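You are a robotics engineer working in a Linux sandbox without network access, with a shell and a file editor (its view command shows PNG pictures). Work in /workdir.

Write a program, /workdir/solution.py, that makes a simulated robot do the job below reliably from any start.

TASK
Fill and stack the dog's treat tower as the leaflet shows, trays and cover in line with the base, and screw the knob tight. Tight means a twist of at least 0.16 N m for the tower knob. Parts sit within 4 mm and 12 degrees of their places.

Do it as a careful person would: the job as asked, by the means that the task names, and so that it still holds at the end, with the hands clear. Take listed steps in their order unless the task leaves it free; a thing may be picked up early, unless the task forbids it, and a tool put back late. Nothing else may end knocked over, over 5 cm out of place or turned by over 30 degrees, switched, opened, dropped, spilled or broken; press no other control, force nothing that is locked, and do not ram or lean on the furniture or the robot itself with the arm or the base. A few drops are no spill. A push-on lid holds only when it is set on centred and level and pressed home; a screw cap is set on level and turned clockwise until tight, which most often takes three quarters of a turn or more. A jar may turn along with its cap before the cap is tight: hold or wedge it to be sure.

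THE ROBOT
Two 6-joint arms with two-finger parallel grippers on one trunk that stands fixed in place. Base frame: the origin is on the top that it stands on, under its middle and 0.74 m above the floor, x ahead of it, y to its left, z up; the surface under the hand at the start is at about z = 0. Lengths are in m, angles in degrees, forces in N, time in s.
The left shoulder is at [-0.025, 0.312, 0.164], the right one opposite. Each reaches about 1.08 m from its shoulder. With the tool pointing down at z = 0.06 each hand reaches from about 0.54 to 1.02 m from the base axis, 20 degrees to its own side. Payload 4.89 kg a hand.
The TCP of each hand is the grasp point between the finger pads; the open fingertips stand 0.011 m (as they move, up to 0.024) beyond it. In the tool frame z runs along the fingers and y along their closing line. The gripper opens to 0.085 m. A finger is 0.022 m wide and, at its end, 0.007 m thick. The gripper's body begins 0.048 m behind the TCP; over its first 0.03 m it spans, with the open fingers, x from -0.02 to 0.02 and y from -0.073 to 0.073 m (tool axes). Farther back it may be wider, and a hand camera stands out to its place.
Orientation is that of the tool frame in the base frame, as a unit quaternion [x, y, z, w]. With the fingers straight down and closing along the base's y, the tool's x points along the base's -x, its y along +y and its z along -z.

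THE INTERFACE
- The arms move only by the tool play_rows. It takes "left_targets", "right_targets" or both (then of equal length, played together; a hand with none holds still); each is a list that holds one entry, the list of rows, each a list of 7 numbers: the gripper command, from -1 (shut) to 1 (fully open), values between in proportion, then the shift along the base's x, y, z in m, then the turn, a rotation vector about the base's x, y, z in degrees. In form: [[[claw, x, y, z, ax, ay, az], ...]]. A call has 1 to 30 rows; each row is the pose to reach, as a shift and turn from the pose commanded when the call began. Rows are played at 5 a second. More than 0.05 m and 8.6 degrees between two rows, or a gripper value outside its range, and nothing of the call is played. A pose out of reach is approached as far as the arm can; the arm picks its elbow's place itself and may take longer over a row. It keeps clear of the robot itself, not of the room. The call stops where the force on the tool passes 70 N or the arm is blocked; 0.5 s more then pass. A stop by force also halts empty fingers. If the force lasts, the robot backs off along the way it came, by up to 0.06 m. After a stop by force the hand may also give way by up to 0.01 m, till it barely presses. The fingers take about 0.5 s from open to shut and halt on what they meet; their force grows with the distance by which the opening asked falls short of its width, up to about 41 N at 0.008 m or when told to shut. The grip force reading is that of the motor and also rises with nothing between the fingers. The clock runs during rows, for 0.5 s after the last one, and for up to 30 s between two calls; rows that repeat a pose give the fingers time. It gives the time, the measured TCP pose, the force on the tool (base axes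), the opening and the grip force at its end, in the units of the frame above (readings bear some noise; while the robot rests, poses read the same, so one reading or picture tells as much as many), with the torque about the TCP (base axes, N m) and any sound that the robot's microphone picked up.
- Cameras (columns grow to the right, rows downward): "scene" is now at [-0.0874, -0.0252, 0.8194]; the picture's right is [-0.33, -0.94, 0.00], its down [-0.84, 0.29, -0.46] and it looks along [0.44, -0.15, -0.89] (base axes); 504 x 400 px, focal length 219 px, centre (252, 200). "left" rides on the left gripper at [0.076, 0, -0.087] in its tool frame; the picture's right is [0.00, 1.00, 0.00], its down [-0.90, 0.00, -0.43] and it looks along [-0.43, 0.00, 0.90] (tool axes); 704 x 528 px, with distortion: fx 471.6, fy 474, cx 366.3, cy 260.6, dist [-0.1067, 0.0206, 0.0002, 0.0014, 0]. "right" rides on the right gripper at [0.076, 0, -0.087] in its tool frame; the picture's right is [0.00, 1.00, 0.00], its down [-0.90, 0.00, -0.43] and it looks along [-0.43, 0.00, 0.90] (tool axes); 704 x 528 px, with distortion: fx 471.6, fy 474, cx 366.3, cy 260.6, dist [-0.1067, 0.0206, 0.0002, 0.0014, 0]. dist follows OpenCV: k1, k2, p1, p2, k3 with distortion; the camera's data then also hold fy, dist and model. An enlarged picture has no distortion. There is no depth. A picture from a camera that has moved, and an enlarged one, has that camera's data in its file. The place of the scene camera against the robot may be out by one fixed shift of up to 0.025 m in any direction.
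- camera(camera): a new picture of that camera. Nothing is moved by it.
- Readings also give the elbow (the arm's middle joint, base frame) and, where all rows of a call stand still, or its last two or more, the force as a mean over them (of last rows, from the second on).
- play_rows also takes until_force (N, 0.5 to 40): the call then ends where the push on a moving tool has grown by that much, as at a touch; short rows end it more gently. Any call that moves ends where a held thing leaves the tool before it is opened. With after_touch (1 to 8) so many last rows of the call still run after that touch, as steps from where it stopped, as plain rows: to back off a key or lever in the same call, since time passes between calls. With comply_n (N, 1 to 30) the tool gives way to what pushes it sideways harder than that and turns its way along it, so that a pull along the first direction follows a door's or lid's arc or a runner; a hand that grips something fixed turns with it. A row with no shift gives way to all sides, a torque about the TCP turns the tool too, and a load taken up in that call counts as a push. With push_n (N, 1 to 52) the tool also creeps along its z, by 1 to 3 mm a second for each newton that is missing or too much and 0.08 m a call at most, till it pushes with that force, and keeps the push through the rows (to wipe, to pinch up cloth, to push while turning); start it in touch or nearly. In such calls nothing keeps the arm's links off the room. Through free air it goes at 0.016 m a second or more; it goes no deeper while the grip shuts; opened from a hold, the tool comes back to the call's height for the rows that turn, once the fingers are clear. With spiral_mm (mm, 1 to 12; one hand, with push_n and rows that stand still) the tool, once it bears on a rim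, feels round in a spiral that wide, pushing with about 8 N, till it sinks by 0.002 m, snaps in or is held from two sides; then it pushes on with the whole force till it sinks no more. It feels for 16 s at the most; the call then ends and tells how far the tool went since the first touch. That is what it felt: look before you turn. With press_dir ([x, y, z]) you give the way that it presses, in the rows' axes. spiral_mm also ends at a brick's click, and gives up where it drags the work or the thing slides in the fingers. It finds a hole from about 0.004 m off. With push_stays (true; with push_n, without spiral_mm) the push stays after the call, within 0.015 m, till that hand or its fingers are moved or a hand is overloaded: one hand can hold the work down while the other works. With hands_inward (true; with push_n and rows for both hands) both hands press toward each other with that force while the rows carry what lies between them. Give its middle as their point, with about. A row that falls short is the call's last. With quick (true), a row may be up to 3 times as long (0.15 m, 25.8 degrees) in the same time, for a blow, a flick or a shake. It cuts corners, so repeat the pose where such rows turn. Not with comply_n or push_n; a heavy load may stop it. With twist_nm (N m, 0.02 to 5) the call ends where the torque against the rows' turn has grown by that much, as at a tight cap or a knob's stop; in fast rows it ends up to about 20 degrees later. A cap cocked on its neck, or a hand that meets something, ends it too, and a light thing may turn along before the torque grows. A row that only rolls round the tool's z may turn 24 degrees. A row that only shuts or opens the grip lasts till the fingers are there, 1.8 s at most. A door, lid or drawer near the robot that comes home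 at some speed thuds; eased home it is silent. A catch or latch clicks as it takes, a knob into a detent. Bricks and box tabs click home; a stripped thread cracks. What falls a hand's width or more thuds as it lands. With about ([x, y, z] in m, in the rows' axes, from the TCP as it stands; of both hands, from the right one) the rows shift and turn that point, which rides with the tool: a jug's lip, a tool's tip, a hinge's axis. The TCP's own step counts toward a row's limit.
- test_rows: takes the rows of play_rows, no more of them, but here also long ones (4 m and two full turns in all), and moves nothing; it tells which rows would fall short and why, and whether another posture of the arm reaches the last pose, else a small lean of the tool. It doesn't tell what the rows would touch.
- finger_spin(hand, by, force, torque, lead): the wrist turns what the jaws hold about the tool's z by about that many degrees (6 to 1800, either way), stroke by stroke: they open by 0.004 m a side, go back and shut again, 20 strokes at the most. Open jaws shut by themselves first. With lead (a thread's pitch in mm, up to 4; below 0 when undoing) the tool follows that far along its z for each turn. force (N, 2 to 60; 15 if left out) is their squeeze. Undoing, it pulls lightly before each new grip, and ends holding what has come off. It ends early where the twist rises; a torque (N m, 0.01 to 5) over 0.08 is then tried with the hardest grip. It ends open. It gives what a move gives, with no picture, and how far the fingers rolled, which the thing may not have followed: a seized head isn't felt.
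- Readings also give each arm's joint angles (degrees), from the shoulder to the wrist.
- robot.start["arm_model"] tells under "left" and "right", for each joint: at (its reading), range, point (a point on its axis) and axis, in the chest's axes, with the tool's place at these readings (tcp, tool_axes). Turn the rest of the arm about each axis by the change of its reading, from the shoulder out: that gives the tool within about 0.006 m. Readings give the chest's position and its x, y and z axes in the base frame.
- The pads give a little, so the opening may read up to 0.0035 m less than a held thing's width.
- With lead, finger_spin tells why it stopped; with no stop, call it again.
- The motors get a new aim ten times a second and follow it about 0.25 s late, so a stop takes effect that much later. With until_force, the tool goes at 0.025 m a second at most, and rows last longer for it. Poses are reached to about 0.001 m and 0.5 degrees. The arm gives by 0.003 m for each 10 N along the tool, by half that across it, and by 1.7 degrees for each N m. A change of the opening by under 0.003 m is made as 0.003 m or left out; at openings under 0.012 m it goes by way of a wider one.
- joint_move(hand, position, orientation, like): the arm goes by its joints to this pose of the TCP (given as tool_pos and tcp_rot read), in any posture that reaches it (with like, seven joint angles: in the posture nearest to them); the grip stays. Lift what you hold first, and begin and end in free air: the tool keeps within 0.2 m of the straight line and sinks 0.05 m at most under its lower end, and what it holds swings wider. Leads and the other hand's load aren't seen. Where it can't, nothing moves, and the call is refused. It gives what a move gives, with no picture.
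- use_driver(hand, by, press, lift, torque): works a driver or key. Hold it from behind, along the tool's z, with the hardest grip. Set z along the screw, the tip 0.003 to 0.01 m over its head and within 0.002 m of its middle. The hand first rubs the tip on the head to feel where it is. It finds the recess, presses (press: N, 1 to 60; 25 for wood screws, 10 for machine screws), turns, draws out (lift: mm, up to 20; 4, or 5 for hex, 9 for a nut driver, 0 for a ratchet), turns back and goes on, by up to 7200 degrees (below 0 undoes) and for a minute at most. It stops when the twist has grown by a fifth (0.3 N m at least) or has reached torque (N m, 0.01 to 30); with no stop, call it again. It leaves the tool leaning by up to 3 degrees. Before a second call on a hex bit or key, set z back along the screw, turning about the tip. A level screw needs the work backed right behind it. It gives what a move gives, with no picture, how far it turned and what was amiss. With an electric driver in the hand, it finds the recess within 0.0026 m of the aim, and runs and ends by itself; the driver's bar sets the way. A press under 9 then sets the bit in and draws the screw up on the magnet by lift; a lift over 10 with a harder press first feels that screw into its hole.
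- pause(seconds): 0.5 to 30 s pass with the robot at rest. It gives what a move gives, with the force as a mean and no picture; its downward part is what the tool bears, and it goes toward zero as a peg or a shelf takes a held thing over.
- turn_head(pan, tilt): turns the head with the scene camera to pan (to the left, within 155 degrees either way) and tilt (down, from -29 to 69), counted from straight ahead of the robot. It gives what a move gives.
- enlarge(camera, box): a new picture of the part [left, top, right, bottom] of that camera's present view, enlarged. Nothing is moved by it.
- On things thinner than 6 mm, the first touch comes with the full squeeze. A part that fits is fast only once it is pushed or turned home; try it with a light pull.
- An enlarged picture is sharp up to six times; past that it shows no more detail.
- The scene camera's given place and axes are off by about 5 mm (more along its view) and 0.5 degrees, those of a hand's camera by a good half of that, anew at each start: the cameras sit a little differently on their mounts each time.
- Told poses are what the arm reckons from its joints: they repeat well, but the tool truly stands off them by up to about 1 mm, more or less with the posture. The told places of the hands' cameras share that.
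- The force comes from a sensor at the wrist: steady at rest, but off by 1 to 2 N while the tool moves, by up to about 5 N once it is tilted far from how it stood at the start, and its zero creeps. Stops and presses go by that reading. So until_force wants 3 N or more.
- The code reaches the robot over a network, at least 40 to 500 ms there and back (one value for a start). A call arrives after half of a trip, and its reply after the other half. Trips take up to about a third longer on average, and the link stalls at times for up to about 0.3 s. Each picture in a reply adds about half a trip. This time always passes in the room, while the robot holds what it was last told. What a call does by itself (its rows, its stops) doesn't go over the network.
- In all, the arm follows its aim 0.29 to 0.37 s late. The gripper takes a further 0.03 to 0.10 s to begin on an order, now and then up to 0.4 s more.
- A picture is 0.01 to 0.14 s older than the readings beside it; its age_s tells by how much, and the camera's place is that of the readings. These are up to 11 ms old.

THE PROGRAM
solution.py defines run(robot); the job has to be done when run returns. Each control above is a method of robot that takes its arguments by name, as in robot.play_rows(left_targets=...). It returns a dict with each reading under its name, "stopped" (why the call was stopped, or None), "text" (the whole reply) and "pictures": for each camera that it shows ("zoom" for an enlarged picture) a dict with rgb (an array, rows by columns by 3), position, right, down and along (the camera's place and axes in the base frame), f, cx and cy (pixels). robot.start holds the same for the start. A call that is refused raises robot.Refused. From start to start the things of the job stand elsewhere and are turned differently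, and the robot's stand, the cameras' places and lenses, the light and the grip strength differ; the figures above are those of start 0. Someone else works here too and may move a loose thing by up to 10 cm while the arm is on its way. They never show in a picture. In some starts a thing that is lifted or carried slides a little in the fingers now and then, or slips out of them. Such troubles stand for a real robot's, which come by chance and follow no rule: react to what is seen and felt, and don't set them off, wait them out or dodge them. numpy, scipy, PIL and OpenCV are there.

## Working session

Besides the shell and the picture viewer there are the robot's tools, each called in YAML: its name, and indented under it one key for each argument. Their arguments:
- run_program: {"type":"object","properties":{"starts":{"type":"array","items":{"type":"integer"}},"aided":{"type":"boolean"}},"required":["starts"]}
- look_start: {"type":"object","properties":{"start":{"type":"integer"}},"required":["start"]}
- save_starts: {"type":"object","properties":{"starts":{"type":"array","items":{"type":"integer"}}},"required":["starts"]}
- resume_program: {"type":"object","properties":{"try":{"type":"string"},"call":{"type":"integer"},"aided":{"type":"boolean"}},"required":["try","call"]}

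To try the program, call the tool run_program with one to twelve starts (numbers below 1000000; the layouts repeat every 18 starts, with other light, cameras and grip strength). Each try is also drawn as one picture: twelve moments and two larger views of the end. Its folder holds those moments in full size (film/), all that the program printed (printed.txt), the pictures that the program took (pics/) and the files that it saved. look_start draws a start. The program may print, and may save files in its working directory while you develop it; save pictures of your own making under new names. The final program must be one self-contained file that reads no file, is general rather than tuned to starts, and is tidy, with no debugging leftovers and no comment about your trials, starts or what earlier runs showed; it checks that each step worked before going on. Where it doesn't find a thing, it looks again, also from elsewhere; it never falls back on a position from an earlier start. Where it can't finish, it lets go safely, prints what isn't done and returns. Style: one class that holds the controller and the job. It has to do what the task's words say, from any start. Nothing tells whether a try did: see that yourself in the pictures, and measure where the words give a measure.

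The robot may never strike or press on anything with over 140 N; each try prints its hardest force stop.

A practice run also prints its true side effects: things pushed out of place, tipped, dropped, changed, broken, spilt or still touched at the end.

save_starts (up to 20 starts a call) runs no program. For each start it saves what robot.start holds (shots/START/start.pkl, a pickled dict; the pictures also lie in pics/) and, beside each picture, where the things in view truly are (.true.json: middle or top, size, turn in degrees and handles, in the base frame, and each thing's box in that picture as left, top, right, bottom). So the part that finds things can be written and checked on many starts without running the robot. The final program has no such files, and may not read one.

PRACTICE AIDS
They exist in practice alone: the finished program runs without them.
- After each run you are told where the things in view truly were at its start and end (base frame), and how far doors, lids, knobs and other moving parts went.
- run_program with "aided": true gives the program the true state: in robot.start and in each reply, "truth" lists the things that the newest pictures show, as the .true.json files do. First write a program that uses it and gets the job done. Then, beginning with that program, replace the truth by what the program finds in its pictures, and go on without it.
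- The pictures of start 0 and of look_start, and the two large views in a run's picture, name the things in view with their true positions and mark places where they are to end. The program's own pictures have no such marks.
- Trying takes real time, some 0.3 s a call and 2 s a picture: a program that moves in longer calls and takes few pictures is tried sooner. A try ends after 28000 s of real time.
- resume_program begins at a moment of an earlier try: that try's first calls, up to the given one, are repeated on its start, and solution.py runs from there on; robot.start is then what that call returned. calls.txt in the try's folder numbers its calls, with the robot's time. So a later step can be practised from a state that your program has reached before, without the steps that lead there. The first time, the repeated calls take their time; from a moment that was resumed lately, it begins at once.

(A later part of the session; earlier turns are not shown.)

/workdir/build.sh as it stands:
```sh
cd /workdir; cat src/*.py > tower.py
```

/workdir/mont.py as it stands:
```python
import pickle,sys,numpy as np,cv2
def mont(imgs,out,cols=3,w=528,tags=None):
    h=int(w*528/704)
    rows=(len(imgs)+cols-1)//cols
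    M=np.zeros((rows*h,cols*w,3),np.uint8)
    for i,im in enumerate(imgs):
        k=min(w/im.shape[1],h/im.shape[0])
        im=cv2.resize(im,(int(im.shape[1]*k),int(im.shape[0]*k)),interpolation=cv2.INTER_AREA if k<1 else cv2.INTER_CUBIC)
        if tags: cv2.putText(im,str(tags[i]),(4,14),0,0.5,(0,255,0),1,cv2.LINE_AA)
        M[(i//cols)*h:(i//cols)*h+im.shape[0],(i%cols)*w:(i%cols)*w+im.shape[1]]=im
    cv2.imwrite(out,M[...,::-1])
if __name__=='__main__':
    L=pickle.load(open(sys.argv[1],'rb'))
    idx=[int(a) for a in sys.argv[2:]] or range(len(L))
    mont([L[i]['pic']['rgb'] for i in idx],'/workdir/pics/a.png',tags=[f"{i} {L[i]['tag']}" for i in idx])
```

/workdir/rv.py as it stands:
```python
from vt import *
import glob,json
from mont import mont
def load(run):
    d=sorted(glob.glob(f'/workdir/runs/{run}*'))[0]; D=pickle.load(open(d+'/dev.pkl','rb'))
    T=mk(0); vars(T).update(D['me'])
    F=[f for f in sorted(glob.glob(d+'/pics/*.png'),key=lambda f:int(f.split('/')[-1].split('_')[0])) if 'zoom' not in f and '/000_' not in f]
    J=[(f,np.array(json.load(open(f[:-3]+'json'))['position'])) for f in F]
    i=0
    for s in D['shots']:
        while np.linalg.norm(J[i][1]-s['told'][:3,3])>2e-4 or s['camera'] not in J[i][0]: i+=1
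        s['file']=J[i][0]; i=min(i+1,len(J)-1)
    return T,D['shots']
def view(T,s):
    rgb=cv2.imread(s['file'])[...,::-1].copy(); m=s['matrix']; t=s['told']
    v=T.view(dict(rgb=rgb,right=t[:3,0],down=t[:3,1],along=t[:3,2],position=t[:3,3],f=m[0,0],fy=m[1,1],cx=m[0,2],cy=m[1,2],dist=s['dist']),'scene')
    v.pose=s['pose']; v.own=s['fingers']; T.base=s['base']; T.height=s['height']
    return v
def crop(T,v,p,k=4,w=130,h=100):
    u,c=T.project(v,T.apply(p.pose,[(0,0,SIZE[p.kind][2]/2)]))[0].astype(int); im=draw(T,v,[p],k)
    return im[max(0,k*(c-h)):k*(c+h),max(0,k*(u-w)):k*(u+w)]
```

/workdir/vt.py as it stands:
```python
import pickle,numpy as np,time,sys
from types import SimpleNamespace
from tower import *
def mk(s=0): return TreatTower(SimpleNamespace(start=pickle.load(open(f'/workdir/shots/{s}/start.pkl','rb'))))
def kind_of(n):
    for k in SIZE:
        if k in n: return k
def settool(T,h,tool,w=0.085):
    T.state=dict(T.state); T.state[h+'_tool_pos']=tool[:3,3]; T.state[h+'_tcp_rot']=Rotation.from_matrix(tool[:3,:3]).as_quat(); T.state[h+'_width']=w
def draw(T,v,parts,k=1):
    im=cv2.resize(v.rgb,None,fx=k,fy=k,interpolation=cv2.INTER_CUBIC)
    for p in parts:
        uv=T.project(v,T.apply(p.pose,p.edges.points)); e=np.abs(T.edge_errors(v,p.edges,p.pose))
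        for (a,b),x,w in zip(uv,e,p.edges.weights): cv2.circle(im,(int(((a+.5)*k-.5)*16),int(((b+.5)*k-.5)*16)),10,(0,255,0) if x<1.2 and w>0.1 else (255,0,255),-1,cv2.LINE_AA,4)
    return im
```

```bash
cd /workdir && ./build.sh && cp harness.py solution.py && cp -r src src_028 && cat lg.sh && cat p4.py
```

```text
for d in /workdir/runs/$1*; do echo "== $d"; grep -E "${2:-TROUBLE|calib|scene|Error|Trouble}" $d/log.txt | cut -c1-${3:-170}; tail -1 $d/log.txt | cut -c1-120; done
# offline: hard placements -> direct plan or move-aside plan
from rv import *
import sys
np.set_printoptions(precision=0,suppress=True,linewidth=200)
T,S=load('027_start24'); T.held=None; T.hand='right'
for h in SIDE: T.rest[h]=T.park_pose(h)
T.note=lambda *w,part=None: print('   ',*[tuple(round(float(y),3) if not isinstance(y,str) else y for y in x) if isinstance(x,tuple) else x for x in w])
T.loose=[p for p in T.loose if p.colour!='beige']; B=T.base; roll=lambda a:T.nudge([0,0,0,np.radians(a),0,0])
def about(P,kind): return P@T.pose(z=-SIZE[kind][2]/2)
cases=[('foot','treat',T.pose(0.126,-0.321,0,113),.047),('foot2','treat',T.pose(0.183,-0.437,0,94),.047),('side','treat',about(T.pose(0.463,-0.2,0.012,120)@roll(90),'treat'),.047),
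 ('plate','treat',B@T.pose(-0.016,-0.034,0.024,0),.093),('plate2','treat',B@T.pose(0.03,0.048,0.024,33),.07),('plate3','treat',B@T.pose(0.04,0.04,0.024,10),.116),('top','treat',B@T.pose(0.06,0.002,0.044,0),.047),
 ('perch','treat',about(B@T.pose(-0.052,0.003,0.048,-31,38),'treat'),.047),('perch2','treat',about(B@T.pose(0.069,0,0.047,0,-31),'treat'),.047),
 ('L0','tray',T.pose(0.196,-0.453,0,-97),.093),('tray2','tray',T.pose(0.129,-0.314,0,153),.093),('wash','washer',T.pose(0.14,0.332),.128),('knob','knob',T.pose(0.17,0.38),.128)]
for name,kind,P,h in cases:
    keep=T.loose; part=SimpleNamespace(kind=kind,colour='x',pose=P); T.loose=[p for p in keep if T.apart(p.pose,P)>(0.13 if kind!="tray" else 0.2)]; T.height=h
    st=[s for s in T.steps() if s.kind==kind and (kind in('washer','knob') or s.place[2,3]>h-0.024)][0]; t=time.time(); print(name)
    if not T.choose([part],B@st.place,[]) and not T.choose([part],T.free_place(part),[]): print('    NONE')
    print('    %.1fs'%(time.time()-t)); T.loose=keep
```

run_program:
  starts: [36,48,24,54,55,56,57,58,59,60,61,62]
  aided: true

```text
start 36: the program ran to its end; ended at 708 s after 332 calls; force stops 0; side effects: none; picture: runs/028_start36/film.png
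truly, at the start (base frame, m): tower base middle [0.237, -0.122, 0.077], turned 38.0 degrees; blue swing tray middle [0.336, -0.509, 0.012], turned -95.0 degrees; beige bone treat middle [0.495, -0.429, 0.008], turned 167.0 degrees; beige bone treat middle [0.438, -0.026, 0.008], turned -168.0 degrees; yellow swing tray middle [0.195, 0.089, 0.012], turned 164.0 degrees; red bone treat middle [0.279, -0.29, 0.008], turned -108.0 degrees; red bone treat middle [0.599, -0.484, 0.008], turned -99.0 degrees; purple swing tray middle [0.196, -0.453, 0.012], turned -97.0 degrees; green bone treat middle [0.503, -0.504, 0.008], turned -29.0 degrees; green bone treat middle [0.428, -0.662, 0.008], turned 93.0 degrees; teal swing tray middle [0.355, 0.148, 0.012], turned -93.0 degrees; brown bone treat middle [0.491, -0.122, 0.008], turned -142.0 degrees; brown bone treat middle [0.503, -0.288, 0.008], turned 66.0 degrees; orange tower cover middle [0.451, 0.17, 0.006], turned -96.0 degrees; thick washer middle [0.521, -0.053, 0.005], turned -7.0 degrees; tower knob middle [0.417, -0.196, 0.014], turned -111.0 degrees
truly, at the end (base frame, m): tower base middle [0.237, -0.122, 0.077], turned 38.0 degrees; blue swing tray middle [0.238, -0.122, 0.036], turned -142.0 degrees; yellow swing tray middle [0.237, -0.123, 0.059], turned -141.0 degrees; red bone treat middle [0.192, -0.158, 0.059], turned -142.0 degrees; red bone treat middle [0.282, -0.087, 0.059], turned -137.0 degrees; purple swing tray middle [0.196, -0.453, 0.012], turned -97.0 degrees; green bone treat middle [0.428, -0.662, 0.008], turned 93.0 degrees; teal swing tray middle [0.355, 0.148, 0.012], turned -93.0 degrees; brown bone treat middle [0.491, -0.122, 0.008], turned -142.0 degrees; brown bone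 treat middle [0.503, -0.288, 0.008], turned 66.0 degrees; orange tower cover middle [0.451, 0.17, 0.006], turned -96.0 degrees; thick washer middle [0.521, -0.053, 0.005], turned -7.0 degrees; tower knob middle [0.417, -0.196, 0.014], turned -111.0 degrees
Stopped because no hand can take the purple tray to its place.
Not done: purple tray, green treat, green treat, teal tray, brown treat, brown treat, orange cover, white washer, red knob

start 48: the program ran to its end; ended at 1143 s after 462 calls; force stops 0; side effects: none; picture: runs/028_start48/film.png
truly, at the start (base frame, m): tower base middle [0.246, 0.156, 0.077], turned -128.0 degrees; blue swing tray middle [0.399, -0.16, 0.012], turned -90.0 degrees; beige bone treat middle [0.599, -0.267, 0.008], turned 98.0 degrees; beige bone treat middle [0.263, -0.022, 0.008], turned 96.0 degrees; yellow swing tray middle [0.201, 0.461, 0.012], turned 103.0 degrees; red bone treat middle [0.495, -0.265, 0.008], turned -57.0 degrees; red bone treat middle [0.35, -0.318, 0.008], turned 7.0 degrees; purple swing tray middle [0.199, -0.211, 0.012], turned 36.0 degrees; green bone treat middle [0.506, -0.013, 0.008], turned 65.0 degrees; green bone treat middle [0.421, 0.011, 0.008], turned 3.0 degrees; teal swing tray middle [0.335, 0.45, 0.012], turned -104.0 degrees; brown bone treat middle [0.563, -0.112, 0.008], turned 69.0 degrees; brown bone treat middle [0.542, -0.192, 0.008], turned 34.0 degrees; orange tower cover middle [0.494, 0.413, 0.006], turned -91.0 degrees; thick washer middle [0.491, 0.144, 0.005], turned -6.0 degrees; tower knob middle [0.323, -0.067, 0.014], turned 163.0 degrees
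truly, at the end (base frame, m): tower base middle [0.245, 0.157, 0.077], turned -127.0 degrees; blue swing tray middle [0.245, 0.156, 0.036], turned -128.0 degrees; yellow swing tray middle [0.245, 0.158, 0.059], turned 53.0 degrees; purple swing tray middle [0.245, 0.157, 0.082], turned 52.0 degrees; teal swing tray middle [0.245, 0.157, 0.105], turned -127.0 degrees; orange tower cover middle [0.245, 0.157, 0.122], turned -128.0 degrees; thick washer middle [0.245, 0.157, 0.133], turned 3.0 degrees; tower knob middle [0.245, 0.157, 0.153], turned 79.0 degrees
The tower is filled and stacked, and its knob is tight.

start 24: the program ran to its end; ended at 1069 s after 430 calls; force stops 0; side effects: none; picture: runs/028_start24/film.png
truly, at the start (base frame, m): tower base middle [0.209, 0.004, 0.077], turned 11.0 degrees; blue swing tray middle [0.434, -0.263, 0.012], turned -69.0 degrees; beige bone treat middle [0.454, -0.466, 0.008], turned 163.0 degrees; beige bone treat middle [0.12, -0.249, 0.008], turned 96.0 degrees; yellow swing tray middle [0.179, 0.265, 0.012], turned -92.0 degrees; red bone treat middle [0.171, -0.134, 0.008], turned 141.0 degrees; red bone treat middle [0.293, -0.487, 0.008], turned -128.0 degrees; purple swing tray middle [0.295, -0.289, 0.012], turned -99.0 degrees; green bone treat middle [0.644, -0.369, 0.008], turned -3.0 degrees; green bone treat middle [0.175, -0.231, 0.008], turned -85.0 degrees; teal swing tray middle [0.358, 0.22, 0.012], turned -73.0 degrees; brown bone treat middle [0.465, -0.08, 0.008], turned -35.0 degrees; brown bone treat middle [0.272, -0.135, 0.008], turned -89.0 degrees; orange tower cover middle [0.568, 0.198, 0.006], turned 17.0 degrees; thick washer middle [0.387, 0.027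, 0.005], turned 103.0 degrees; tower knob middle [0.451, 0.023, 0.014], turned -76.0 degrees
truly, at the end (base frame, m): tower base middle [0.207, 0.002, 0.077], turned 10.0 degrees; blue swing tray middle [0.208, 0.002, 0.036], turned -170.0 degrees; beige bone treat middle [0.265, 0.013, 0.036], turned 6.0 degrees; yellow swing tray middle [0.207, 0.003, 0.059], turned 10.0 degrees; red bone treat middle [0.152, -0.007, 0.059], turned -170.0 degrees; purple swing tray middle [0.207, 0.003, 0.082], turned 11.0 degrees; green bone treat middle [0.149, -0.008, 0.082], turned -170.0 degrees; teal swing tray middle [0.208, 0.003, 0.105], turned 10.0 degrees; brown bone treat middle [0.151, -0.006, 0.105], turned -170.0 degrees; orange tower cover middle [0.207, 0.003, 0.122], turned 9.0 degrees; thick washer middle [0.207, 0.002, 0.133], turned 127.0 degrees; tower knob middle [0.207, 0.002, 0.153], turned -81.0 degrees
The tower is filled and stacked, and its knob is tight.

start 54: the program ran to its end; ended at 1124 s after 433 calls; force stops 0; side effects: none; picture: runs/028_start54/film.png
truly, at the start (base frame, m): tower base middle [0.237, -0.122, 0.077], turned 38.0 degrees; blue swing tray middle [0.336, -0.509, 0.012], turned -95.0 degrees; beige bone treat middle [0.495, -0.429, 0.008], turned 167.0 degrees; beige bone treat middle [0.438, -0.026, 0.008], turned -168.0 degrees; yellow swing tray middle [0.195, 0.089, 0.012], turned 164.0 degrees; red bone treat middle [0.279, -0.29, 0.008], turned -108.0 degrees; red bone treat middle [0.599, -0.484, 0.008], turned -99.0 degrees; purple swing tray middle [0.196, -0.453, 0.012], turned -97.0 degrees; green bone treat middle [0.503, -0.504, 0.008], turned -29.0 degrees; green bone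 treat middle [0.428, -0.662, 0.008], turned 93.0 degrees; teal swing tray middle [0.355, 0.148, 0.012], turned -93.0 degrees; brown bone treat middle [0.491, -0.122, 0.008], turned -142.0 degrees; brown bone treat middle [0.503, -0.288, 0.008], turned 66.0 degrees; orange tower cover middle [0.451, 0.17, 0.006], turned -96.0 degrees; thick washer middle [0.521, -0.053, 0.005], turned -7.0 degrees; tower knob middle [0.417, -0.196, 0.014], turned -111.0 degrees
truly, at the end (base frame, m): tower base middle [0.236, -0.121, 0.077], turned 38.0 degrees; blue swing tray middle [0.235, -0.121, 0.036], turned -142.0 degrees; yellow swing tray middle [0.236, -0.12, 0.059], turned -142.0 degrees; purple swing tray middle [0.236, -0.12, 0.082], turned -142.0 degrees; teal swing tray middle [0.235, -0.12, 0.105], turned -143.0 degrees; orange tower cover middle [0.236, -0.12, 0.122], turned -142.0 degrees; thick washer middle [0.236, -0.121, 0.133], turned -14.0 degrees; tower knob middle [0.236, -0.121, 0.153], turned -98.0 degrees
The tower is filled and stacked, and its knob is tight.

start 55: the program ran to its end; ended at 1270 s after 480 calls; force stops 0; side effects: none; picture: runs/028_start55/film.png
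truly, at the start (base frame, m): tower base middle [0.261, -0.03, 0.077], turned -85.0 degrees; blue swing tray middle [0.305, -0.275, 0.012], turned -88.0 degrees; beige bone treat middle [0.112, -0.07, 0.008], turned -165.0 degrees; beige bone treat middle [0.134, 0.011, 0.008], turned -51.0 degrees; yellow swing tray middle [0.073, 0.228, 0.012], turned -141.0 degrees; red bone treat middle [0.398, -0.304, 0.008], turned -138.0 degrees; red bone treat middle [0.381, -0.389, 0.008], turned 35.0 degrees; purple swing tray middle [0.213, -0.304, 0.012], turned -86.0 degrees; green bone treat middle [0.512, -0.371, 0.008], turned 139.0 degrees; teal swing tray middle [0.267, 0.276, 0.012], turned -86.0 degrees; brown bone treat middle [0.471, -0.166, 0.008], turned 141.0 degrees; brown bone treat middle [0.388, -0.076, 0.008], turned 114.0 degrees; orange tower cover middle [0.519, 0.313, 0.006], turned -16.0 degrees; thick washer middle [0.401, -0.228, 0.005], turned -162.0 degrees; tower knob middle [0.396, 0.054, 0.014], turned -170.0 degrees; leaflet middle [0.609, 0.0, 0.133], turned -90.0 degrees
truly, at the end (base frame, m): tower base middle [0.26, -0.029, 0.077], turned -85.0 degrees; blue swing tray middle [0.261, -0.03, 0.036], turned -85.0 degrees; yellow swing tray middle [0.26, -0.03, 0.059], turned -85.0 degrees; purple swing tray middle [0.261, -0.029, 0.082], turned -84.0 degrees; teal swing tray middle [0.26, -0.03, 0.105], turned -86.0 degrees; orange tower cover middle [0.26, -0.03, 0.122], turned -86.0 degrees; thick washer middle [0.26, -0.03, 0.133], turned -156.0 degrees; tower knob middle [0.26, -0.029, 0.153], turned -174.0 degrees
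The tower is filled and stacked, and its knob is tight.

start 56: the program ran to its end; ended at 1384 s after 601 calls; force stops 0; side effects: none; picture: runs/028_start56/film.png
truly, at the start (base frame, m): tower base middle [0.322, -0.061, 0.077], turned -92.0 degrees; blue swing tray middle [0.349, -0.324, 0.012], turned -84.0 degrees; beige bone treat middle [0.667, -0.289, 0.008], turned 164.0 degrees; beige bone treat middle [0.48, -0.081, 0.008], turned 25.0 degrees; yellow swing tray middle [0.102, 0.201, 0.012], turned -107.0 degrees; red bone treat middle [0.082, -0.184, 0.008], turned 104.0 degrees; red bone treat middle [0.536, -0.239, 0.008], turned 10.0 degrees; purple swing tray middle [0.261, -0.344, 0.012], turned -92.0 degrees; green bone treat middle [0.155, -0.188, 0.008], turned 141.0 degrees; green bone treat middle [0.442, -0.235, 0.008], turned -115.0 degrees; teal swing tray middle [0.317, 0.233, 0.012], turned -107.0 degrees; brown bone treat middle [0.473, -0.168, 0.008], turned -109.0 degrees; brown bone treat middle [0.396, -0.534, 0.008], turned 62.0 degrees; orange tower cover middle [0.436, 0.222, 0.006], turned -97.0 degrees; thick washer middle [0.18, 0.014, 0.005], turned 122.0 degrees; tower knob middle [0.488, 0.022, 0.014], turned -149.0 degrees
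truly, at the end (base frame, m): tower base middle [0.32, -0.061, 0.077], turned -93.0 degrees; blue swing tray middle [0.32, -0.061, 0.036], turned -93.0 degrees; yellow swing tray middle [0.32, -0.061, 0.059], turned -93.0 degrees; purple swing tray middle [0.319, -0.061, 0.082], turned -93.0 degrees; teal swing tray middle [0.32, -0.061, 0.105], turned -93.0 degrees; brown bone treat middle [0.318, -0.119, 0.105], turned -93.0 degrees; brown bone treat middle [0.322, -0.001, 0.105], turned 84.0 degrees; orange tower cover middle [0.32, -0.061, 0.122], turned -92.0 degrees; thick washer middle [0.32, -0.061, 0.133], turned 118.0 degrees; tower knob middle [0.32, -0.061, 0.153], turned 58.0 degrees
The tower is filled and stacked, and its knob is tight.

start 57: the program ran to its end; ended at 1198 s after 436 calls; force stops 0; side effects: none; picture: runs/028_start57/film.png
truly, at the start (base frame, m): tower base middle [0.184, -0.122, 0.077], turned 171.0 degrees; blue swing tray middle [0.342, -0.469, 0.012], turned -94.0 degrees; beige bone treat middle [0.169, -0.303, 0.008], turned 9.0 degrees; beige bone treat middle [0.364, -0.301, 0.008], turned -14.0 degrees; yellow swing tray middle [0.143, 0.091, 0.012], turned -87.0 degrees; red bone treat middle [0.462, -0.13, 0.008], turned -5.0 degrees; red bone treat middle [0.508, -0.455, 0.008], turned 87.0 degrees; purple swing tray middle [0.244, -0.428, 0.012], turned -88.0 degrees; green bone treat middle [0.448, -0.325, 0.008], turned -179.0 degrees; green bone treat middle [0.365, -0.18, 0.008], turned 89.0 degrees; teal swing tray middle [0.331, 0.118, 0.012], turned -96.0 degrees; brown bone treat middle [0.416, -0.475, 0.008], turned -115.0 degrees; brown bone treat middle [0.509,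 -0.571, 0.008], turned 86.0 degrees; orange tower cover middle [0.471, 0.144, 0.006], turned -97.0 degrees; thick washer middle [0.425, -0.018, 0.005], turned 43.0 degrees; tower knob middle [0.388, -0.097, 0.014], turned 116.0 degrees
truly, at the end (base frame, m): tower base middle [0.184, -0.122, 0.077], turned 171.0 degrees; blue swing tray middle [0.185, -0.121, 0.036], turned -9.0 degrees; yellow swing tray middle [0.184, -0.121, 0.059], turned -9.0 degrees; purple swing tray middle [0.185, -0.122, 0.082], turned -9.0 degrees; teal swing tray middle [0.185, -0.122, 0.105], turned -8.0 degrees; orange tower cover middle [0.185, -0.122, 0.122], turned 171.0 degrees; thick washer middle [0.184, -0.122, 0.133], turned 51.0 degrees; tower knob middle [0.184, -0.122, 0.153], turned 126.0 degrees
The tower is filled and stacked, and its knob is tight.

start 58: the program ran to its end; ended at 1044 s after 423 calls; force stops 0; side effects: none; picture: runs/028_start58/film.png
truly, at the start (base frame, m): tower base middle [0.34, 0.05, 0.077], turned -98.0 degrees; blue swing tray middle [0.396, -0.229, 0.012], turned -69.0 degrees; beige bone treat middle [0.517, 0.014, 0.008], turned -61.0 degrees; beige bone treat middle [0.275, 0.231, 0.008], turned 179.0 degrees; yellow swing tray middle [0.098, 0.174, 0.012], turned 78.0 degrees; red bone treat middle [0.507, -0.068, 0.008], turned -38.0 degrees; red bone treat middle [0.59, -0.244, 0.008], turned 21.0 degrees; purple swing tray middle [0.229, -0.228, 0.012], turned -116.0 degrees; green bone treat middle [0.579, -0.124, 0.008], turned 175.0 degrees; green bone treat middle [0.483, -0.387, 0.008], turned 136.0 degrees; teal swing tray middle [0.252, 0.368, 0.012], turned -89.0 degrees; brown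 bone treat middle [0.624, -0.183, 0.008], turned 16.0 degrees; brown bone treat middle [0.409, -0.401, 0.008], turned 27.0 degrees; orange tower cover middle [0.473, 0.295, 0.006], turned -128.0 degrees; thick washer middle [0.223, 0.143, 0.005], turned -75.0 degrees; tower knob middle [0.188, -0.03, 0.014], turned 44.0 degrees
truly, at the end (base frame, m): tower base middle [0.288, 0.01, 0.077], turned -95.0 degrees; blue swing tray middle [0.288, 0.01, 0.036], turned -94.0 degrees; beige bone treat middle [0.284, -0.047, 0.036], turned 89.0 degrees; beige bone treat middle [0.292, 0.068, 0.036], turned -96.0 degrees; yellow swing tray middle [0.288, 0.011, 0.059], turned 85.0 degrees; red bone treat middle [0.283, -0.047, 0.059], turned -95.0 degrees; purple swing tray middle [0.288, 0.01, 0.082], turned -93.0 degrees; teal swing tray middle [0.288, 0.01, 0.105], turned -95.0 degrees; orange tower cover middle [0.288, 0.011, 0.122], turned -95.0 degrees; thick washer middle [0.288, 0.011, 0.133], turned -65.0 degrees; tower knob middle [0.288, 0.01, 0.153], turned 40.0 degrees
The tower is filled and stacked, and its knob is tight.

start 59: the program ran to its end; ended at 1156 s after 439 calls; force stops 0; side effects: none; picture: runs/028_start59/film.png
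truly, at the start (base frame, m): tower base middle [0.258, 0.083, 0.077], turned -91.0 degrees; blue swing tray middle [0.309, -0.239, 0.012], turned -95.0 degrees; beige bone treat middle [0.577, -0.191, 0.008], turned 97.0 degrees; beige bone treat middle [0.456, -0.2, 0.008], turned 44.0 degrees; yellow swing tray middle [0.029, 0.23, 0.012], turned -22.0 degrees; red bone treat middle [0.529, -0.298, 0.008], turned -84.0 degrees; red bone treat middle [0.435, -0.273, 0.008], turned 4.0 degrees; purple swing tray middle [0.216, -0.164, 0.012], turned -90.0 degrees; green bone treat middle [0.049, -0.103, 0.008], turned -164.0 degrees; green bone treat middle [0.144, -0.049, 0.008], turned 99.0 degrees; teal swing tray middle [0.3, 0.424, 0.012], turned -99.0 degrees; brown bone treat middle [0.425, -0.338, 0.008], turned 51.0 degrees; brown bone treat middle [0.418, 0.127, 0.008], turned -58.0 degrees; orange tower cover middle [0.507, 0.437, 0.006], turned 148.0 degrees; thick washer middle [0.327, 0.267, 0.005], turned 69.0 degrees; tower knob middle [0.139, 0.085, 0.014], turned -101.0 degrees
truly, at the end (base frame, m): tower base middle [0.257, 0.083, 0.077], turned -91.0 degrees; blue swing tray middle [0.257, 0.084, 0.036], turned -92.0 degrees; yellow swing tray middle [0.257, 0.084, 0.059], turned 89.0 degrees; purple swing tray middle [0.258, 0.084, 0.082], turned -92.0 degrees; teal swing tray middle [0.257, 0.084, 0.105], turned -92.0 degrees; orange tower cover middle [0.258, 0.083, 0.122], turned 89.0 degrees; thick washer middle [0.258, 0.083, 0.133], turned 69.0 degrees; tower knob middle [0.257, 0.083, 0.153], turned -90.0 degrees
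The tower is filled and stacked, and its knob is tight.

start 60: the program ran to its end; ended at 1109 s after 440 calls; force stops 0; side effects: none; picture: runs/028_start60/film.png
truly, at the start (base frame, m): tower base middle [0.209, 0.004, 0.077], turned 11.0 degrees; blue swing tray middle [0.434, -0.263, 0.012], turned -69.0 degrees; beige bone treat middle [0.454, -0.466, 0.008], turned 163.0 degrees; beige bone treat middle [0.12, -0.249, 0.008], turned 96.0 degrees; yellow swing tray middle [0.18, 0.265, 0.012], turned -92.0 degrees; red bone treat middle [0.171, -0.134, 0.008], turned 141.0 degrees; purple swing tray middle [0.294, -0.289, 0.012], turned -99.0 degrees; green bone treat middle [0.644, -0.369, 0.008], turned -3.0 degrees; green bone treat middle [0.175, -0.231, 0.008], turned -85.0 degrees; teal swing tray middle [0.358, 0.22, 0.012], turned -73.0 degrees; brown bone treat middle [0.465, -0.08, 0.008], turned -35.0 degrees; brown bone treat middle [0.271, -0.135, 0.008], turned -89.0 degrees; orange tower cover middle [0.568, 0.198, 0.006], turned 17.0 degrees; thick washer middle [0.387, 0.027, 0.005], turned 103.0 degrees; tower knob middle [0.451, 0.023, 0.014], turned -76.0 degrees; leaflet middle [0.679, -0.092, 0.133], turned -91.0 degrees
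truly, at the end (base frame, m): tower base middle [0.204, 0.055, 0.077], turned 12.0 degrees; blue swing tray middle [0.204, 0.055, 0.036], turned -168.0 degrees; yellow swing tray middle [0.204, 0.055, 0.059], turned 12.0 degrees; red bone treat middle [0.146, 0.041, 0.059], turned -168.0 degrees; purple swing tray middle [0.204, 0.055, 0.082], turned 13.0 degrees; green bone treat middle [0.149, 0.042, 0.082], turned -167.0 degrees; teal swing tray middle [0.204, 0.055, 0.105], turned 12.0 degrees; brown bone treat middle [0.148, 0.043, 0.105], turned -169.0 degrees; orange tower cover middle [0.204, 0.055, 0.122], turned 12.0 degrees; thick washer middle [0.204, 0.055, 0.133], turned 102.0 degrees; tower knob middle [0.204, 0.055, 0.153], turned -77.0 degrees
The tower is filled and stacked, and its knob is tight.

start 61: the program ran to its end; ended at 1031 s after 408 calls; force stops 0; side effects: none; picture: runs/028_start61/film.png
truly, at the start (base frame, m): tower base middle [0.333, 0.122, 0.077], turned -92.0 degrees; blue swing tray middle [0.371, -0.152, 0.012], turned -82.0 degrees; beige bone treat middle [0.222, 0.065, 0.008], turned -90.0 degrees; beige bone treat middle [0.161, -0.039, 0.008], turned -121.0 degrees; yellow swing tray middle [0.183, 0.301, 0.012], turned 68.0 degrees; red bone treat middle [0.286, -0.222, 0.008], turned -121.0 degrees; red bone treat middle [0.572, -0.09, 0.008], turned 85.0 degrees; purple swing tray middle [0.486, -0.308, 0.012], turned -3.0 degrees; green bone treat middle [0.459, -0.166, 0.008], turned 21.0 degrees; green bone treat middle [0.468, -0.225, 0.008], turned -140.0 degrees; teal swing tray middle [0.339, 0.38, 0.012], turned -85.0 degrees; brown bone treat middle [0.266, -0.108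, 0.008], turned 24.0 degrees; brown bone treat middle [0.492, 0.056, 0.008], turned -36.0 degrees; orange tower cover middle [0.566, 0.47, 0.006], turned -172.0 degrees; thick washer middle [0.465, 0.242, 0.005], turned -180.0 degrees; tower knob middle [0.522, 0.135, 0.014], turned -68.0 degrees
truly, at the end (base frame, m): tower base middle [0.333, 0.123, 0.077], turned -92.0 degrees; blue swing tray middle [0.334, 0.123, 0.036], turned -91.0 degrees; yellow swing tray middle [0.334, 0.123, 0.059], turned 89.0 degrees; purple swing tray middle [0.334, 0.123, 0.082], turned 88.0 degrees; teal swing tray middle [0.334, 0.123, 0.105], turned -92.0 degrees; orange tower cover middle [0.333, 0.122, 0.122], turned -92.0 degrees; thick washer middle [0.334, 0.123, 0.133], turned -166.0 degrees; tower knob middle [0.333, 0.123, 0.153], turned -46.0 degrees
The tower is filled and stacked, and its knob is tight.

start 62: the program ran to its end; ended at 1222 s after 472 calls; force stops 0; side effects: none; picture: runs/028_start62/film.png
truly, at the start (base frame, m): tower base middle [0.312, -0.121, 0.077], turned -85.0 degrees; blue swing tray middle [0.341, -0.432, 0.012], turned -77.0 degrees; beige bone treat middle [0.456, -0.489, 0.008], turned -178.0 degrees; beige bone treat middle [0.49, -0.07, 0.008], turned 94.0 degrees; yellow swing tray middle [0.105, 0.164, 0.012], turned -72.0 degrees; red bone treat middle [0.558, -0.634, 0.008], turned 45.0 degrees; red bone treat middle [0.347, -0.287, 0.008], turned -168.0 degrees; green bone treat middle [0.606, -0.507, 0.008], turned -180.0 degrees; green bone treat middle [0.464, -0.427, 0.008], turned -175.0 degrees; teal swing tray middle [0.279, 0.13, 0.012], turned -79.0 degrees; brown bone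 treat middle [0.455, -0.546, 0.008], turned -41.0 degrees; orange tower cover middle [0.453, 0.253, 0.006], turned -145.0 degrees; thick washer middle [0.431, -0.076, 0.005], turned 173.0 degrees; tower knob middle [0.453, -0.142, 0.014], turned -69.0 degrees; leaflet middle [0.659, -0.152, 0.133], turned -94.0 degrees
truly, at the end (base frame, m): tower base middle [0.311, -0.121, 0.077], turned -85.0 degrees; blue swing tray middle [0.311, -0.121, 0.036], turned -85.0 degrees; yellow swing tray middle [0.312, -0.121, 0.059], turned -85.0 degrees; purple swing tray middle [0.312, -0.122, 0.082], turned 96.0 degrees; teal swing tray middle [0.312, -0.121, 0.105], turned -85.0 degrees; orange tower cover middle [0.312, -0.122, 0.122], turned -85.0 degrees; thick washer middle [0.312, -0.121, 0.133], turned 134.0 degrees; tower knob middle [0.311, -0.121, 0.153], turned -145.0 degrees
The tower is filled and stacked, and its knob is tight.
```

```bash
cd /workdir && ./lg.sh 028 "TROUBLE|Error" 200; grep -E "plan|survey|loose purple|SNAP" runs/028_start36/log.txt | tail -20 | cut -c1-200; grep -E "plan.*purple" runs/028_start54/log.txt
```

```text
== /workdir/runs/028_start24
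296 638s c107 TROUBLE the brown treat is not where it was seen 48.40 [454.8 -76.4 141.2]
429 1063s c166 placed knob [ 0.1 -0.  -2.7] -1.13 | err [ 1.6  3.  -3.7] 0.2
== /workdir/runs/028_start36
202 422s c92 TROUBLE the fingers met something at the purple tray 68.90 [ 204.2 -390.7   43.9]
229 480s c135 TROUBLE the fingers met something at the purple tray 68.90 [ 203.5 -390.9   45.7]
257 542s c177 TROUBLE the fingers met something at the purple tray 68.90 [ 189.  -514.3   54.4]
285 606s c219 TROUBLE the fingers met something at the purple tray 68.90 [ 203.7 -390.7   46.1]
307 653s c259 TROUBLE no hand can take the purple tray to its place 82.80 [ 237.4 -121.3  213. ]
329 702s c299 TROUBLE no hand can take the purple tray to its place 82.80 [ 237.  -122.2  213. ]
329 702s c299 TROUBLE no hand can take the purple tray to its place 82.80 [ 237.  -122.2  213. ]
== /workdir/runs/028_start48
145 323s c84 TROUBLE the left hand didn't get there (stopped in row 5 (left hand): the held thing left the tool; the commanded pose is now the measured one) 0.00 [253.6 366.8  87.5]
198 448s c130 TROUBLE the right hand didn't get there (stopped in row 10 (right hand): the held thing left the tool; the commanded pose is now the measured one) 0.00 [ 364.7 -199.8  112.6]
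461 1138s c210 placed knob [ 0.6 -0.1 -1.6] 27.67 | err [-1.6 -2.  -2.6] 0.2
== /workdir/runs/028_start54
142 331s c83 TROUBLE the yellow tray is not where it was seen 69.10 [139.3 105.4  55.4]
432 1116s c168 placed knob [-0.4  0.9 -1.2] -0.97 | err [-1.  -0.4 -2.2] 0.3
== /workdir/runs/028_start55
169 424s c89 TROUBLE the red treat is not where it was seen 48.30 [ 391.3 -380.2   52.3]
285 699s c146 TROUBLE the left hand didn't get there (stopped in row 15 (left hand): the held thing left the tool; the commanded pose is now the measured one) 0.00 [ 295.2 -177.   155.3]
479 1262s c211 placed knob [-0.2 -0.  -1.3] 0.76 | err [ 1.1 -2.4 -2.3] 0.0
== /workdir/runs/028_start56
308 611s c113 TROUBLE the teal tray is not as it was put 23.20 [326.2 -17.4 159. ]
367 735s c160 TROUBLE the orange cover didn't come up 0.00 [428.3 169.5  68.3]
445 892s c212 TROUBLE the knob didn't take the thread 41.40 [323.7 -59.1 182.2]
490 1014s c254 TROUBLE the red knob is not in its place 75.60 [322.6 -60.4 222.9]
518 1142s c293 TROUBLE the knob is not on the post 75.60 [321.6 -60.9 222.9]
565 1294s c332 TROUBLE the knob is not on the post 54.70 [323.  -56.9 223.6]
600 1378s c370 placed knob [ 0.7  0.2 -1.4] 16.18 | err [ 1.7  1.4 -2.4] -0.5
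== /workdir/runs/028_start57
325 790s c114 TROUBLE the orange cover didn't come up 0.00 [465.3  92.8  69.8]
435 1190s c169 placed knob [-0.4  0.2 -0.4] 0.59 | err [ 0.8  0.2 -1.4] 0.8
== /workdir/runs/028_start58
29 64s c23 TROUBLE the base is not where it was seen 85.10 [389.5 -18.3 190.6]
422 1038s c148 placed knob [-0.3 -0.1 -0.6] 0.13 | err [-0.5  1.  -1.6] 0.7
== /workdir/runs/028_start59
147 351s c85 TROUBLE the yellow tray is not where it was seen 69.30 [ 81.5 208.1  55.5]
438 1150s c172 placed knob [ 0.1  0.2 -1.1] 0.75 | err [ 0.6  0.5 -2.1] -0.1
== /workdir/runs/028_start60
28 64s c23 TROUBLE the base is not where it was seen 85.20 [210.8   4.6 220.5]
439 1102s c147 placed knob [-0.4  0.3 -2.6] 0.67 | err [ 2.6  1.6 -3.6] 0.6
== /workdir/runs/028_start61
407 1024s c129 placed knob [-0.   0.1  0.5] 45.11 | err [ 0.6 -0.2 -0.5] -0.0
== /workdir/runs/028_start62
268 604s c105 TROUBLE the teal tray didn't come up 6.80 [269.9 182.8  72.5]
471 1215s c177 placed knob [-0.1 -0.2 -1. ] 30.28 | err [ 1.4 -0.6 -2. ] 0.0
77 138s c73 SNAP blue tray
77 138s c73 plan blue tray ('left', -0.054, -24.0, 0.02, 0.016, 0.0) [ 237.8 -122.7   24. ]
98 218s c76 SNAP beige treat
98 218s c77 plan beige treat ('left', -0.014, -8.0, 0.02, 0.016, 0.0) [ 192.3 -158.7   28. ]
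117 253s c79 SNAP beige treat
117 253s c79 plan beige treat ('left', -0.014, -16.0, 0.02, 0.016, 0.0) [283.3 -86.9  28. ]
137 289s c81 SNAP yellow tray
137 289s c82 plan yellow tray ('left', -0.054, -16.0, 0.02, 0.016, 0.0) [ 237.9 -122.8   47. ]
156 330s c84 SNAP red treat
156 330s c85 plan red treat ('left', -0.014, 0.0, 0.02, 0.016, 0.0) [ 192.  -158.3   51. ]
175 362s c87 SNAP red treat
175 362s c88 plan red treat ('right', 0.014, 0.0, 0.02, 0.015, 0.0) [283.4 -86.7  51. ]
197 412s c90 SNAP purple tray
197 412s c91 plan purple tray ('right', 0.054, 48.0, 0.005, 0.016, 0.0) [ 237.6 -121.7   70. ]
224 469s c134 plan purple tray ('right', 0.054, 48.0, 0.001, 0.016, 0.0) [ 365. -450.    0.]
251 528s c176 plan purple tray ('right', 0.054, 48.0, -0.001, 0.016, 0.0) [ 365. -450.    0.]
280 595s c218 plan purple tray ('right', 0.054, 48.0, -0.003, 0.016, 0.0) [ 365. -450.    0.]
225 526s c135 plan purple tray ('right', 0.054, 48.0, 0.006, 0.016, 0.0) [ 237.3 -122.3   70. ]
```

```bash
cd /workdir && awk '$1>=197 && $1<=232' runs/028_start36/log.txt | grep -v loose | cut -c1-200; echo; awk '$1>=225 && $1<=250' runs/028_start54/log.txt | cut -c1-200; echo;  awk '$1>=430' runs/028_start56/log.txt | grep -v "loose" | cut -c1-200
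```

```text
197 412s c90 placed treat [-1.1  0.3 -0. ] 4.38 | err [ 0.1  0.7 -0. ] -0.4
197 412s c90 SNAP purple tray
197 412s c91 plan purple tray ('right', 0.054, 48.0, 0.005, 0.016, 0.0) [ 237.6 -121.7   70. ]
199 417s c91 seen [1.7 3.8 0.1] -0.54 | err [-0.   0.6 -0.4] 0.0
201 420s c92 seen [ 0.  -0.   0.1] -0.03 | err [-0.   0.7 -0.3] -0.0
202 422s c92 lower out of reach [ 0.6  0.1 19. ] [0.7, -0.8, -0.4]
202 422s c92 TROUBLE the fingers met something at the purple tray 68.90 [ 204.2 -390.7   43.9]
224 469s c132 base [-0.1  0.  -0. ] -0.02 | err [ 0.5  0.3 -0.5] 0.2
224 469s c134 plan purple tray ('right', 0.054, 48.0, 0.001, 0.016, 0.0) [ 365. -450.    0.]
226 475s c134 seen [1.6 3.7 0.1] -0.57 | err [ 0.1  0.5 -0.4] -0.0
228 478s c135 seen [-0.4  0.2  0. ] -0.00 | err [-0.2  0.1 -0.4] -0.0
229 480s c135 lower out of reach [ 0.1  0.5 20.9] [1.0, -0.9, -0.4]
229 480s c135 TROUBLE the fingers met something at the purple tray 68.90 [ 203.5 -390.9   45.7]

225 526s c135 placed treat [-0.1  0.1 -0. ] 1.59 | err [ 0.7 -0.5 -0. ] -0.2
225 526s c135 SNAP purple tray
225 526s c135 plan purple tray ('right', 0.054, 48.0, 0.006, 0.016, 0.0) [ 237.3 -122.3   70. ]
227 532s c135 seen [-0.3  0.4  0. ] -0.25 | err [-0.  -0.4 -0.5] 0.0
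229 535s c136 seen [-0.   0.7  0. ] -0.01 | err [-0.7 -0.4 -0.4] 0.0
230 538s c136 lower  [-0.1 -0.  -0.3] [4.0, -2.9, -0.9]
231 538s c136 seen [-0.2 -0.   0. ] 0.01 | err [-0.7 -0.6 -0.4] 0.0
232 541s c136 grip 45.30 39.00
234 543s c136 hold 0.91 3 9.10 [ 1.9  0.3 -1.8] [-0.   0.8  0. ] | err [-0.8 -2.2 -1.2] 0.0
237 552s c137 base [ 0.3  0.  -0. ] 0.56 | err [ 0.5 -0.1 -0.5] 0.8
240 558s c137 hold 0.94 3 1.50 [ 0.  -0.3 -0.3] [-0.   0.4 -0.2] | err [-1.  -1.5 -1.8] -0.5
241 562s c137 lower stopped in row 16  [-1.6  0.1  3. ] [1.7, -0.1, -2.3]
243 566s c137 lower  [-0.2 -0.4  0.4] [1.6, -2.9, -2.0]
244 572s c137 lower stopped in row 27  [ 0.4 -0.1  4.2] [2.4, 0.1, -0.3]
247 577s c137 placed tray [ 0.1  0.3 -0. ] -0.12 | err [ 0.4 -0.8 -0.5] -0.3
247 577s c137 SNAP green treat
247 577s c138 plan green treat ('right', -0.014, 0.0, 0.02, 0.016, 0.0) [ 192.3 -158.5   74. ]
249 584s c139 seen [ 1.3 -1.9 -0. ] -0.13 | err [ 0.8 -0.1 -0. ] 0.2

430 868s c209 placed washer [0.1 0.5 0. ] 0.48 | err [0.3 0.9 0. ] 0.3
430 868s c209 SNAP red knob
430 868s c209 plan red knob ('right', 0.0, 0.0, 0.02, 0.016, 0.0) [323.8 -60.2 138. ]
432 871s c209 seen [2.8 0.4 0. ] 0.11 | err [0.2 1.5 0. ] -0.4
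434 873s c210 seen [0.2 0.5 0. ] 0.21 | err [-0.2  1.9  0. ] -0.2
435 876s c210 lower  [-0.1 -0.6  0.6] [0.1, -0.6, 1.2]
436 876s c210 seen [-0.4  0.3  0. ] 0.43 | err [-0.6  1.5  0. ] 0.3
437 878s c210 grip 41.40 21.80
439 880s c210 hold 0.64 3 1.50 [-0.3  0.3  0.3] [-0.   0.6  0.3] | err [-0.8  1.1  0.6] -0.1
441 883s c210 base [ 1.1 -0.1  0. ] -0.07 | err [ 2.   1.9 -0.5] -0.2
444 888s c212 hold 0.60 7 1.10 [-0.2  0.3  0.2] [-0.   0.1 -0.1] | err [-0.3 -0.4  0.3] -0.6
445 892s c212 lower stopped in row 9 ( [-0.3  0.   7.9] [-0.7, -0.5, 0.5]
445 892s c212 TROUBLE the knob didn't take the thread 41.40 [323.7 -59.1 182.2]
449 902s c212 lower stopped in row 18  [ 0.4 -0.   2.6] [-0.1, -0.2, 1.1]
471 952s c251 base [-1.4 -0.2  0. ] -0.37 | err [ 2.2  0.4 -0.5] -0.6
471 952s c251 plan red knob ('right', 0.0, 0.0, 0.02, 0.016, 0.0) [324.2 -60.6 138. ]
473 957s c252 seen [-0.8 -2.4  0. ] 0.24 | err [1.6 0.2 0. ] -0.3
475 959s c252 seen [ 0.5 -0.1  0. ] 0.07 | err [1.1 0.4 0. ] -0.2
476 962s c252 lower  [ 0.3 -0.4  0.3] [0.2, -0.5, 0.5]
477 962s c252 seen [0.2 0.4 0. ] 0.08 | err [0.8 0.1 0. ] -0.1
478 965s c252 grip 41.40 21.80
480 966s c253 hold 0.60 7 2.40 [-0.   0.3  0.8] [ 0.   0.3 -0.1] | err [ 1.  -0.   0.6] -0.4
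482 972s c254 base [-1.2 -0.9  0. ] 0.53 | err [ 3.  -0.8 -0.5] -0.1
485 976s c254 hold 0.63 3 2.30 [0.2 0.4 0.5] [-0.  -0.1 -0.3] | err [ 1.4 -0.5  1.3] -0.4
486 979s c254 lower stopped in row 10  [-0.6  0.9  6.3] [-2.8, 2.3, -0.1]
487 1011s c254 spin None 540.00 [322.9 -60.3 178.2]
490 1014s c254 TROUBLE the red knob is not in its place 75.60 [322.6 -60.4 222.9]
512 1062s c293 base [1.2 0.4 0. ] -0.61 | err [ 2.6  0.4 -0.5] -0.7
512 1062s c293 placed knob [ 0.   0.4 10.5] 41.90 | err [2.2 0.4 0.5] -4.8
514 1070s c293 lower  [-0.1  0.   0.8] [-0.1, 0.1, 0.8]
515 1138s c293 spin None 900.00 [322.1 -60.9 175.9]
518 1142s c293 TROUBLE the knob is not on the post 75.60 [321.6 -60.9 222.9]
540 1189s c331 base [-0.4  0.3  0. ] 0.05 | err [ 2.2 -0.  -0.5] -0.6
540 1189s c331 placed knob [-0.   0.8  5.4] 7.25 | err [ 1.4 -0.  -0.6] 4.6
542 1196s c331 lower  [-0.3  0.  -0.1] [-0.3, -0.9, 0.4]
543 1263s c331 spin the twist at the wrist rose to the torque asked for 823.00 [321.2 -60.4 169. ]
546 1266s c332 placed knob [ 0.1  0.2 -2.1] 29.78 | err [ 2.   0.1 -3.1] -0.8
548 1274s c332 lower  [ 0.4 -0.1 -0.3] [-0.6, -0.9, -0.2]
562 1290s c332 twist [19. 22. 24. 26. 29. 29. 30. 31. 33. 28. 23. 27. 25.]
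565 1294s c332 TROUBLE the knob is not on the post 54.70 [323.  -56.9 223.6]
586 1341s c370 base [0.7 2.3 0. ] -1.06 | err [ 1.9  0.7 -0.5] -0.7
586 1341s c370 placed knob [0.  0.3 0.8] 16.60 | err [ 1.6  0.8 -0.2] -0.1
588 1348s c370 lower  [-0.1  0.3 -0.1] [-0.4, -0.9, -0.2]
589 1360s c370 spin the twist at the wrist rose to the torque asked for 0.00 [320.4 -58.9 168.3]
592 1363s c370 placed knob [ 0.6  0.9 -0.7] 19.25 | err [ 1.   1.4 -1.7] -0.4
594 1370s c370 lower  [-0.4  0.5  0.2] [-0.4, -0.7, 0.3]
597 1374s c370 twist [29. 39.]
600 1378s c370 placed knob [ 0.7  0.2 -1.4] 16.18 | err [ 1.7  1.4 -2.4] -0.5
```

```bash
cd /workdir && cat sh1.py pm.py rv.py; sed -n 198,206p runs/028_start36/calls.txt | cut -c1-400
```

```text
import sys
from rv import *
run=sys.argv[1]; T,S=load(run); ims=[];lab=[]
for n in map(int,sys.argv[2:]):
    s=[s for s in S if s['n']==n][0]; v=view(T,s)
    ps=[SimpleNamespace(kind='base',pose=s['base'])] if s['base'] is not None else []
    im=v.rgb.copy()
    if s['held']:
        h=s['held']; ps.append(SimpleNamespace(kind=h['kind'],pose=s['tool']@h['pose']))
        if s['truth']:
            c=ps[-1].pose[:3,3]; ts=[t for t in s['truth'] if h['kind'] in t['name']]
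            if ts: t=min(ts,key=lambda t:np.linalg.norm(c-t['centre'])); print(n,t['name'],t['centre'],t['yaw'],'tilt',t['tilt'],t['foot_top_z'])
    for p in ps:
        P=T.apply(p.pose,T.outlines[p.kind].points[T.outlines[p.kind].facing<=0]); 
        for u in T.project(v,P)[T.in_sight(v,P)]: cv2.circle(im,tuple(int(round(x)) for x in u),1,(0,255,0),-1)
    ims.append(im); lab.append(str(n))
cols=2 if len(ims)<=4 else 3
mont(ims,'/workdir/pics/a.png',cols,1400//cols,lab)
import sys,glob,cv2
from mont import mont
d=sorted(glob.glob(f'/workdir/runs/{sys.argv[1]}*'))[0]
F=sorted(glob.glob(d+'/pics/*.png'))
a=sys.argv[2:]
if a[0].startswith('-'): F=F[int(a[0]):]
elif ':' in a[0]: lo,hi=map(int,a[0].split(':')); F=[f for f in F if lo<=int(f.split('/')[-1].split('_')[0])<=hi and 'zoom' not in f]
else: F=[f for f in F if int(f.split('/')[-1].split('_')[0]) in map(int,a)]
n=len(F); cols=2 if n<=4 else 3 if n<=9 else 4
mont([cv2.imread(f)[...,::-1].copy() for f in F],'/workdir/pics/a.png',cols,1500//cols,[f.split('/')[-1] for f in F])
from vt import *
import glob,json
from mont import mont
def load(run):
    d=sorted(glob.glob(f'/workdir/runs/{run}*'))[0]; D=pickle.load(open(d+'/dev.pkl','rb'))
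    T=mk(0); vars(T).update(D['me'])
    F=[f for f in sorted(glob.glob(d+'/pics/*.png'),key=lambda f:int(f.split('/')[-1].split('_')[0])) if 'zoom' not in f and '/000_' not in f]
    J=[(f,np.array(json.load(open(f[:-3]+'json'))['position'])) for f in F]
    i=0
    for s in D['shots']:
        while np.linalg.norm(J[i][1]-s['told'][:3,3])>2e-4 or s['camera'] not in J[i][0]: i+=1
        s['file']=J[i][0]; i=min(i+1,len(J)-1)
    return T,D['shots']
def view(T,s):
    rgb=cv2.imread(s['file'])[...,::-1].copy(); m=s['matrix']; t=s['told']
    v=T.view(dict(rgb=rgb,right=t[:3,0],down=t[:3,1],along=t[:3,2],position=t[:3,3],f=m[0,0],fy=m[1,1],cx=m[0,2],cy=m[1,2],dist=s['dist']),'scene')
    v.pose=s['pose']; v.own=s['fingers']; T.base=s['base']; T.height=s['height']
    return v
def crop(T,v,p,k=4,w=130,h=100):
    u,c=T.project(v,T.apply(p.pose,[(0,0,SIZE[p.kind][2]/2)]))[0].astype(int); im=draw(T,v,[p],k)
    return im[max(0,k*(c-h)):k*(c+h),max(0,k*(u-w)):k*(u+w)]
198 416.8 s play_rows
199 416.9 s camera
200 419.5 s play_rows
201 419.6 s camera
202 421.6 s play_rows
203 421.7 s camera
204 423.4 s play_rows
205 425.3 s play_rows
206 431.1 s play_rows
```

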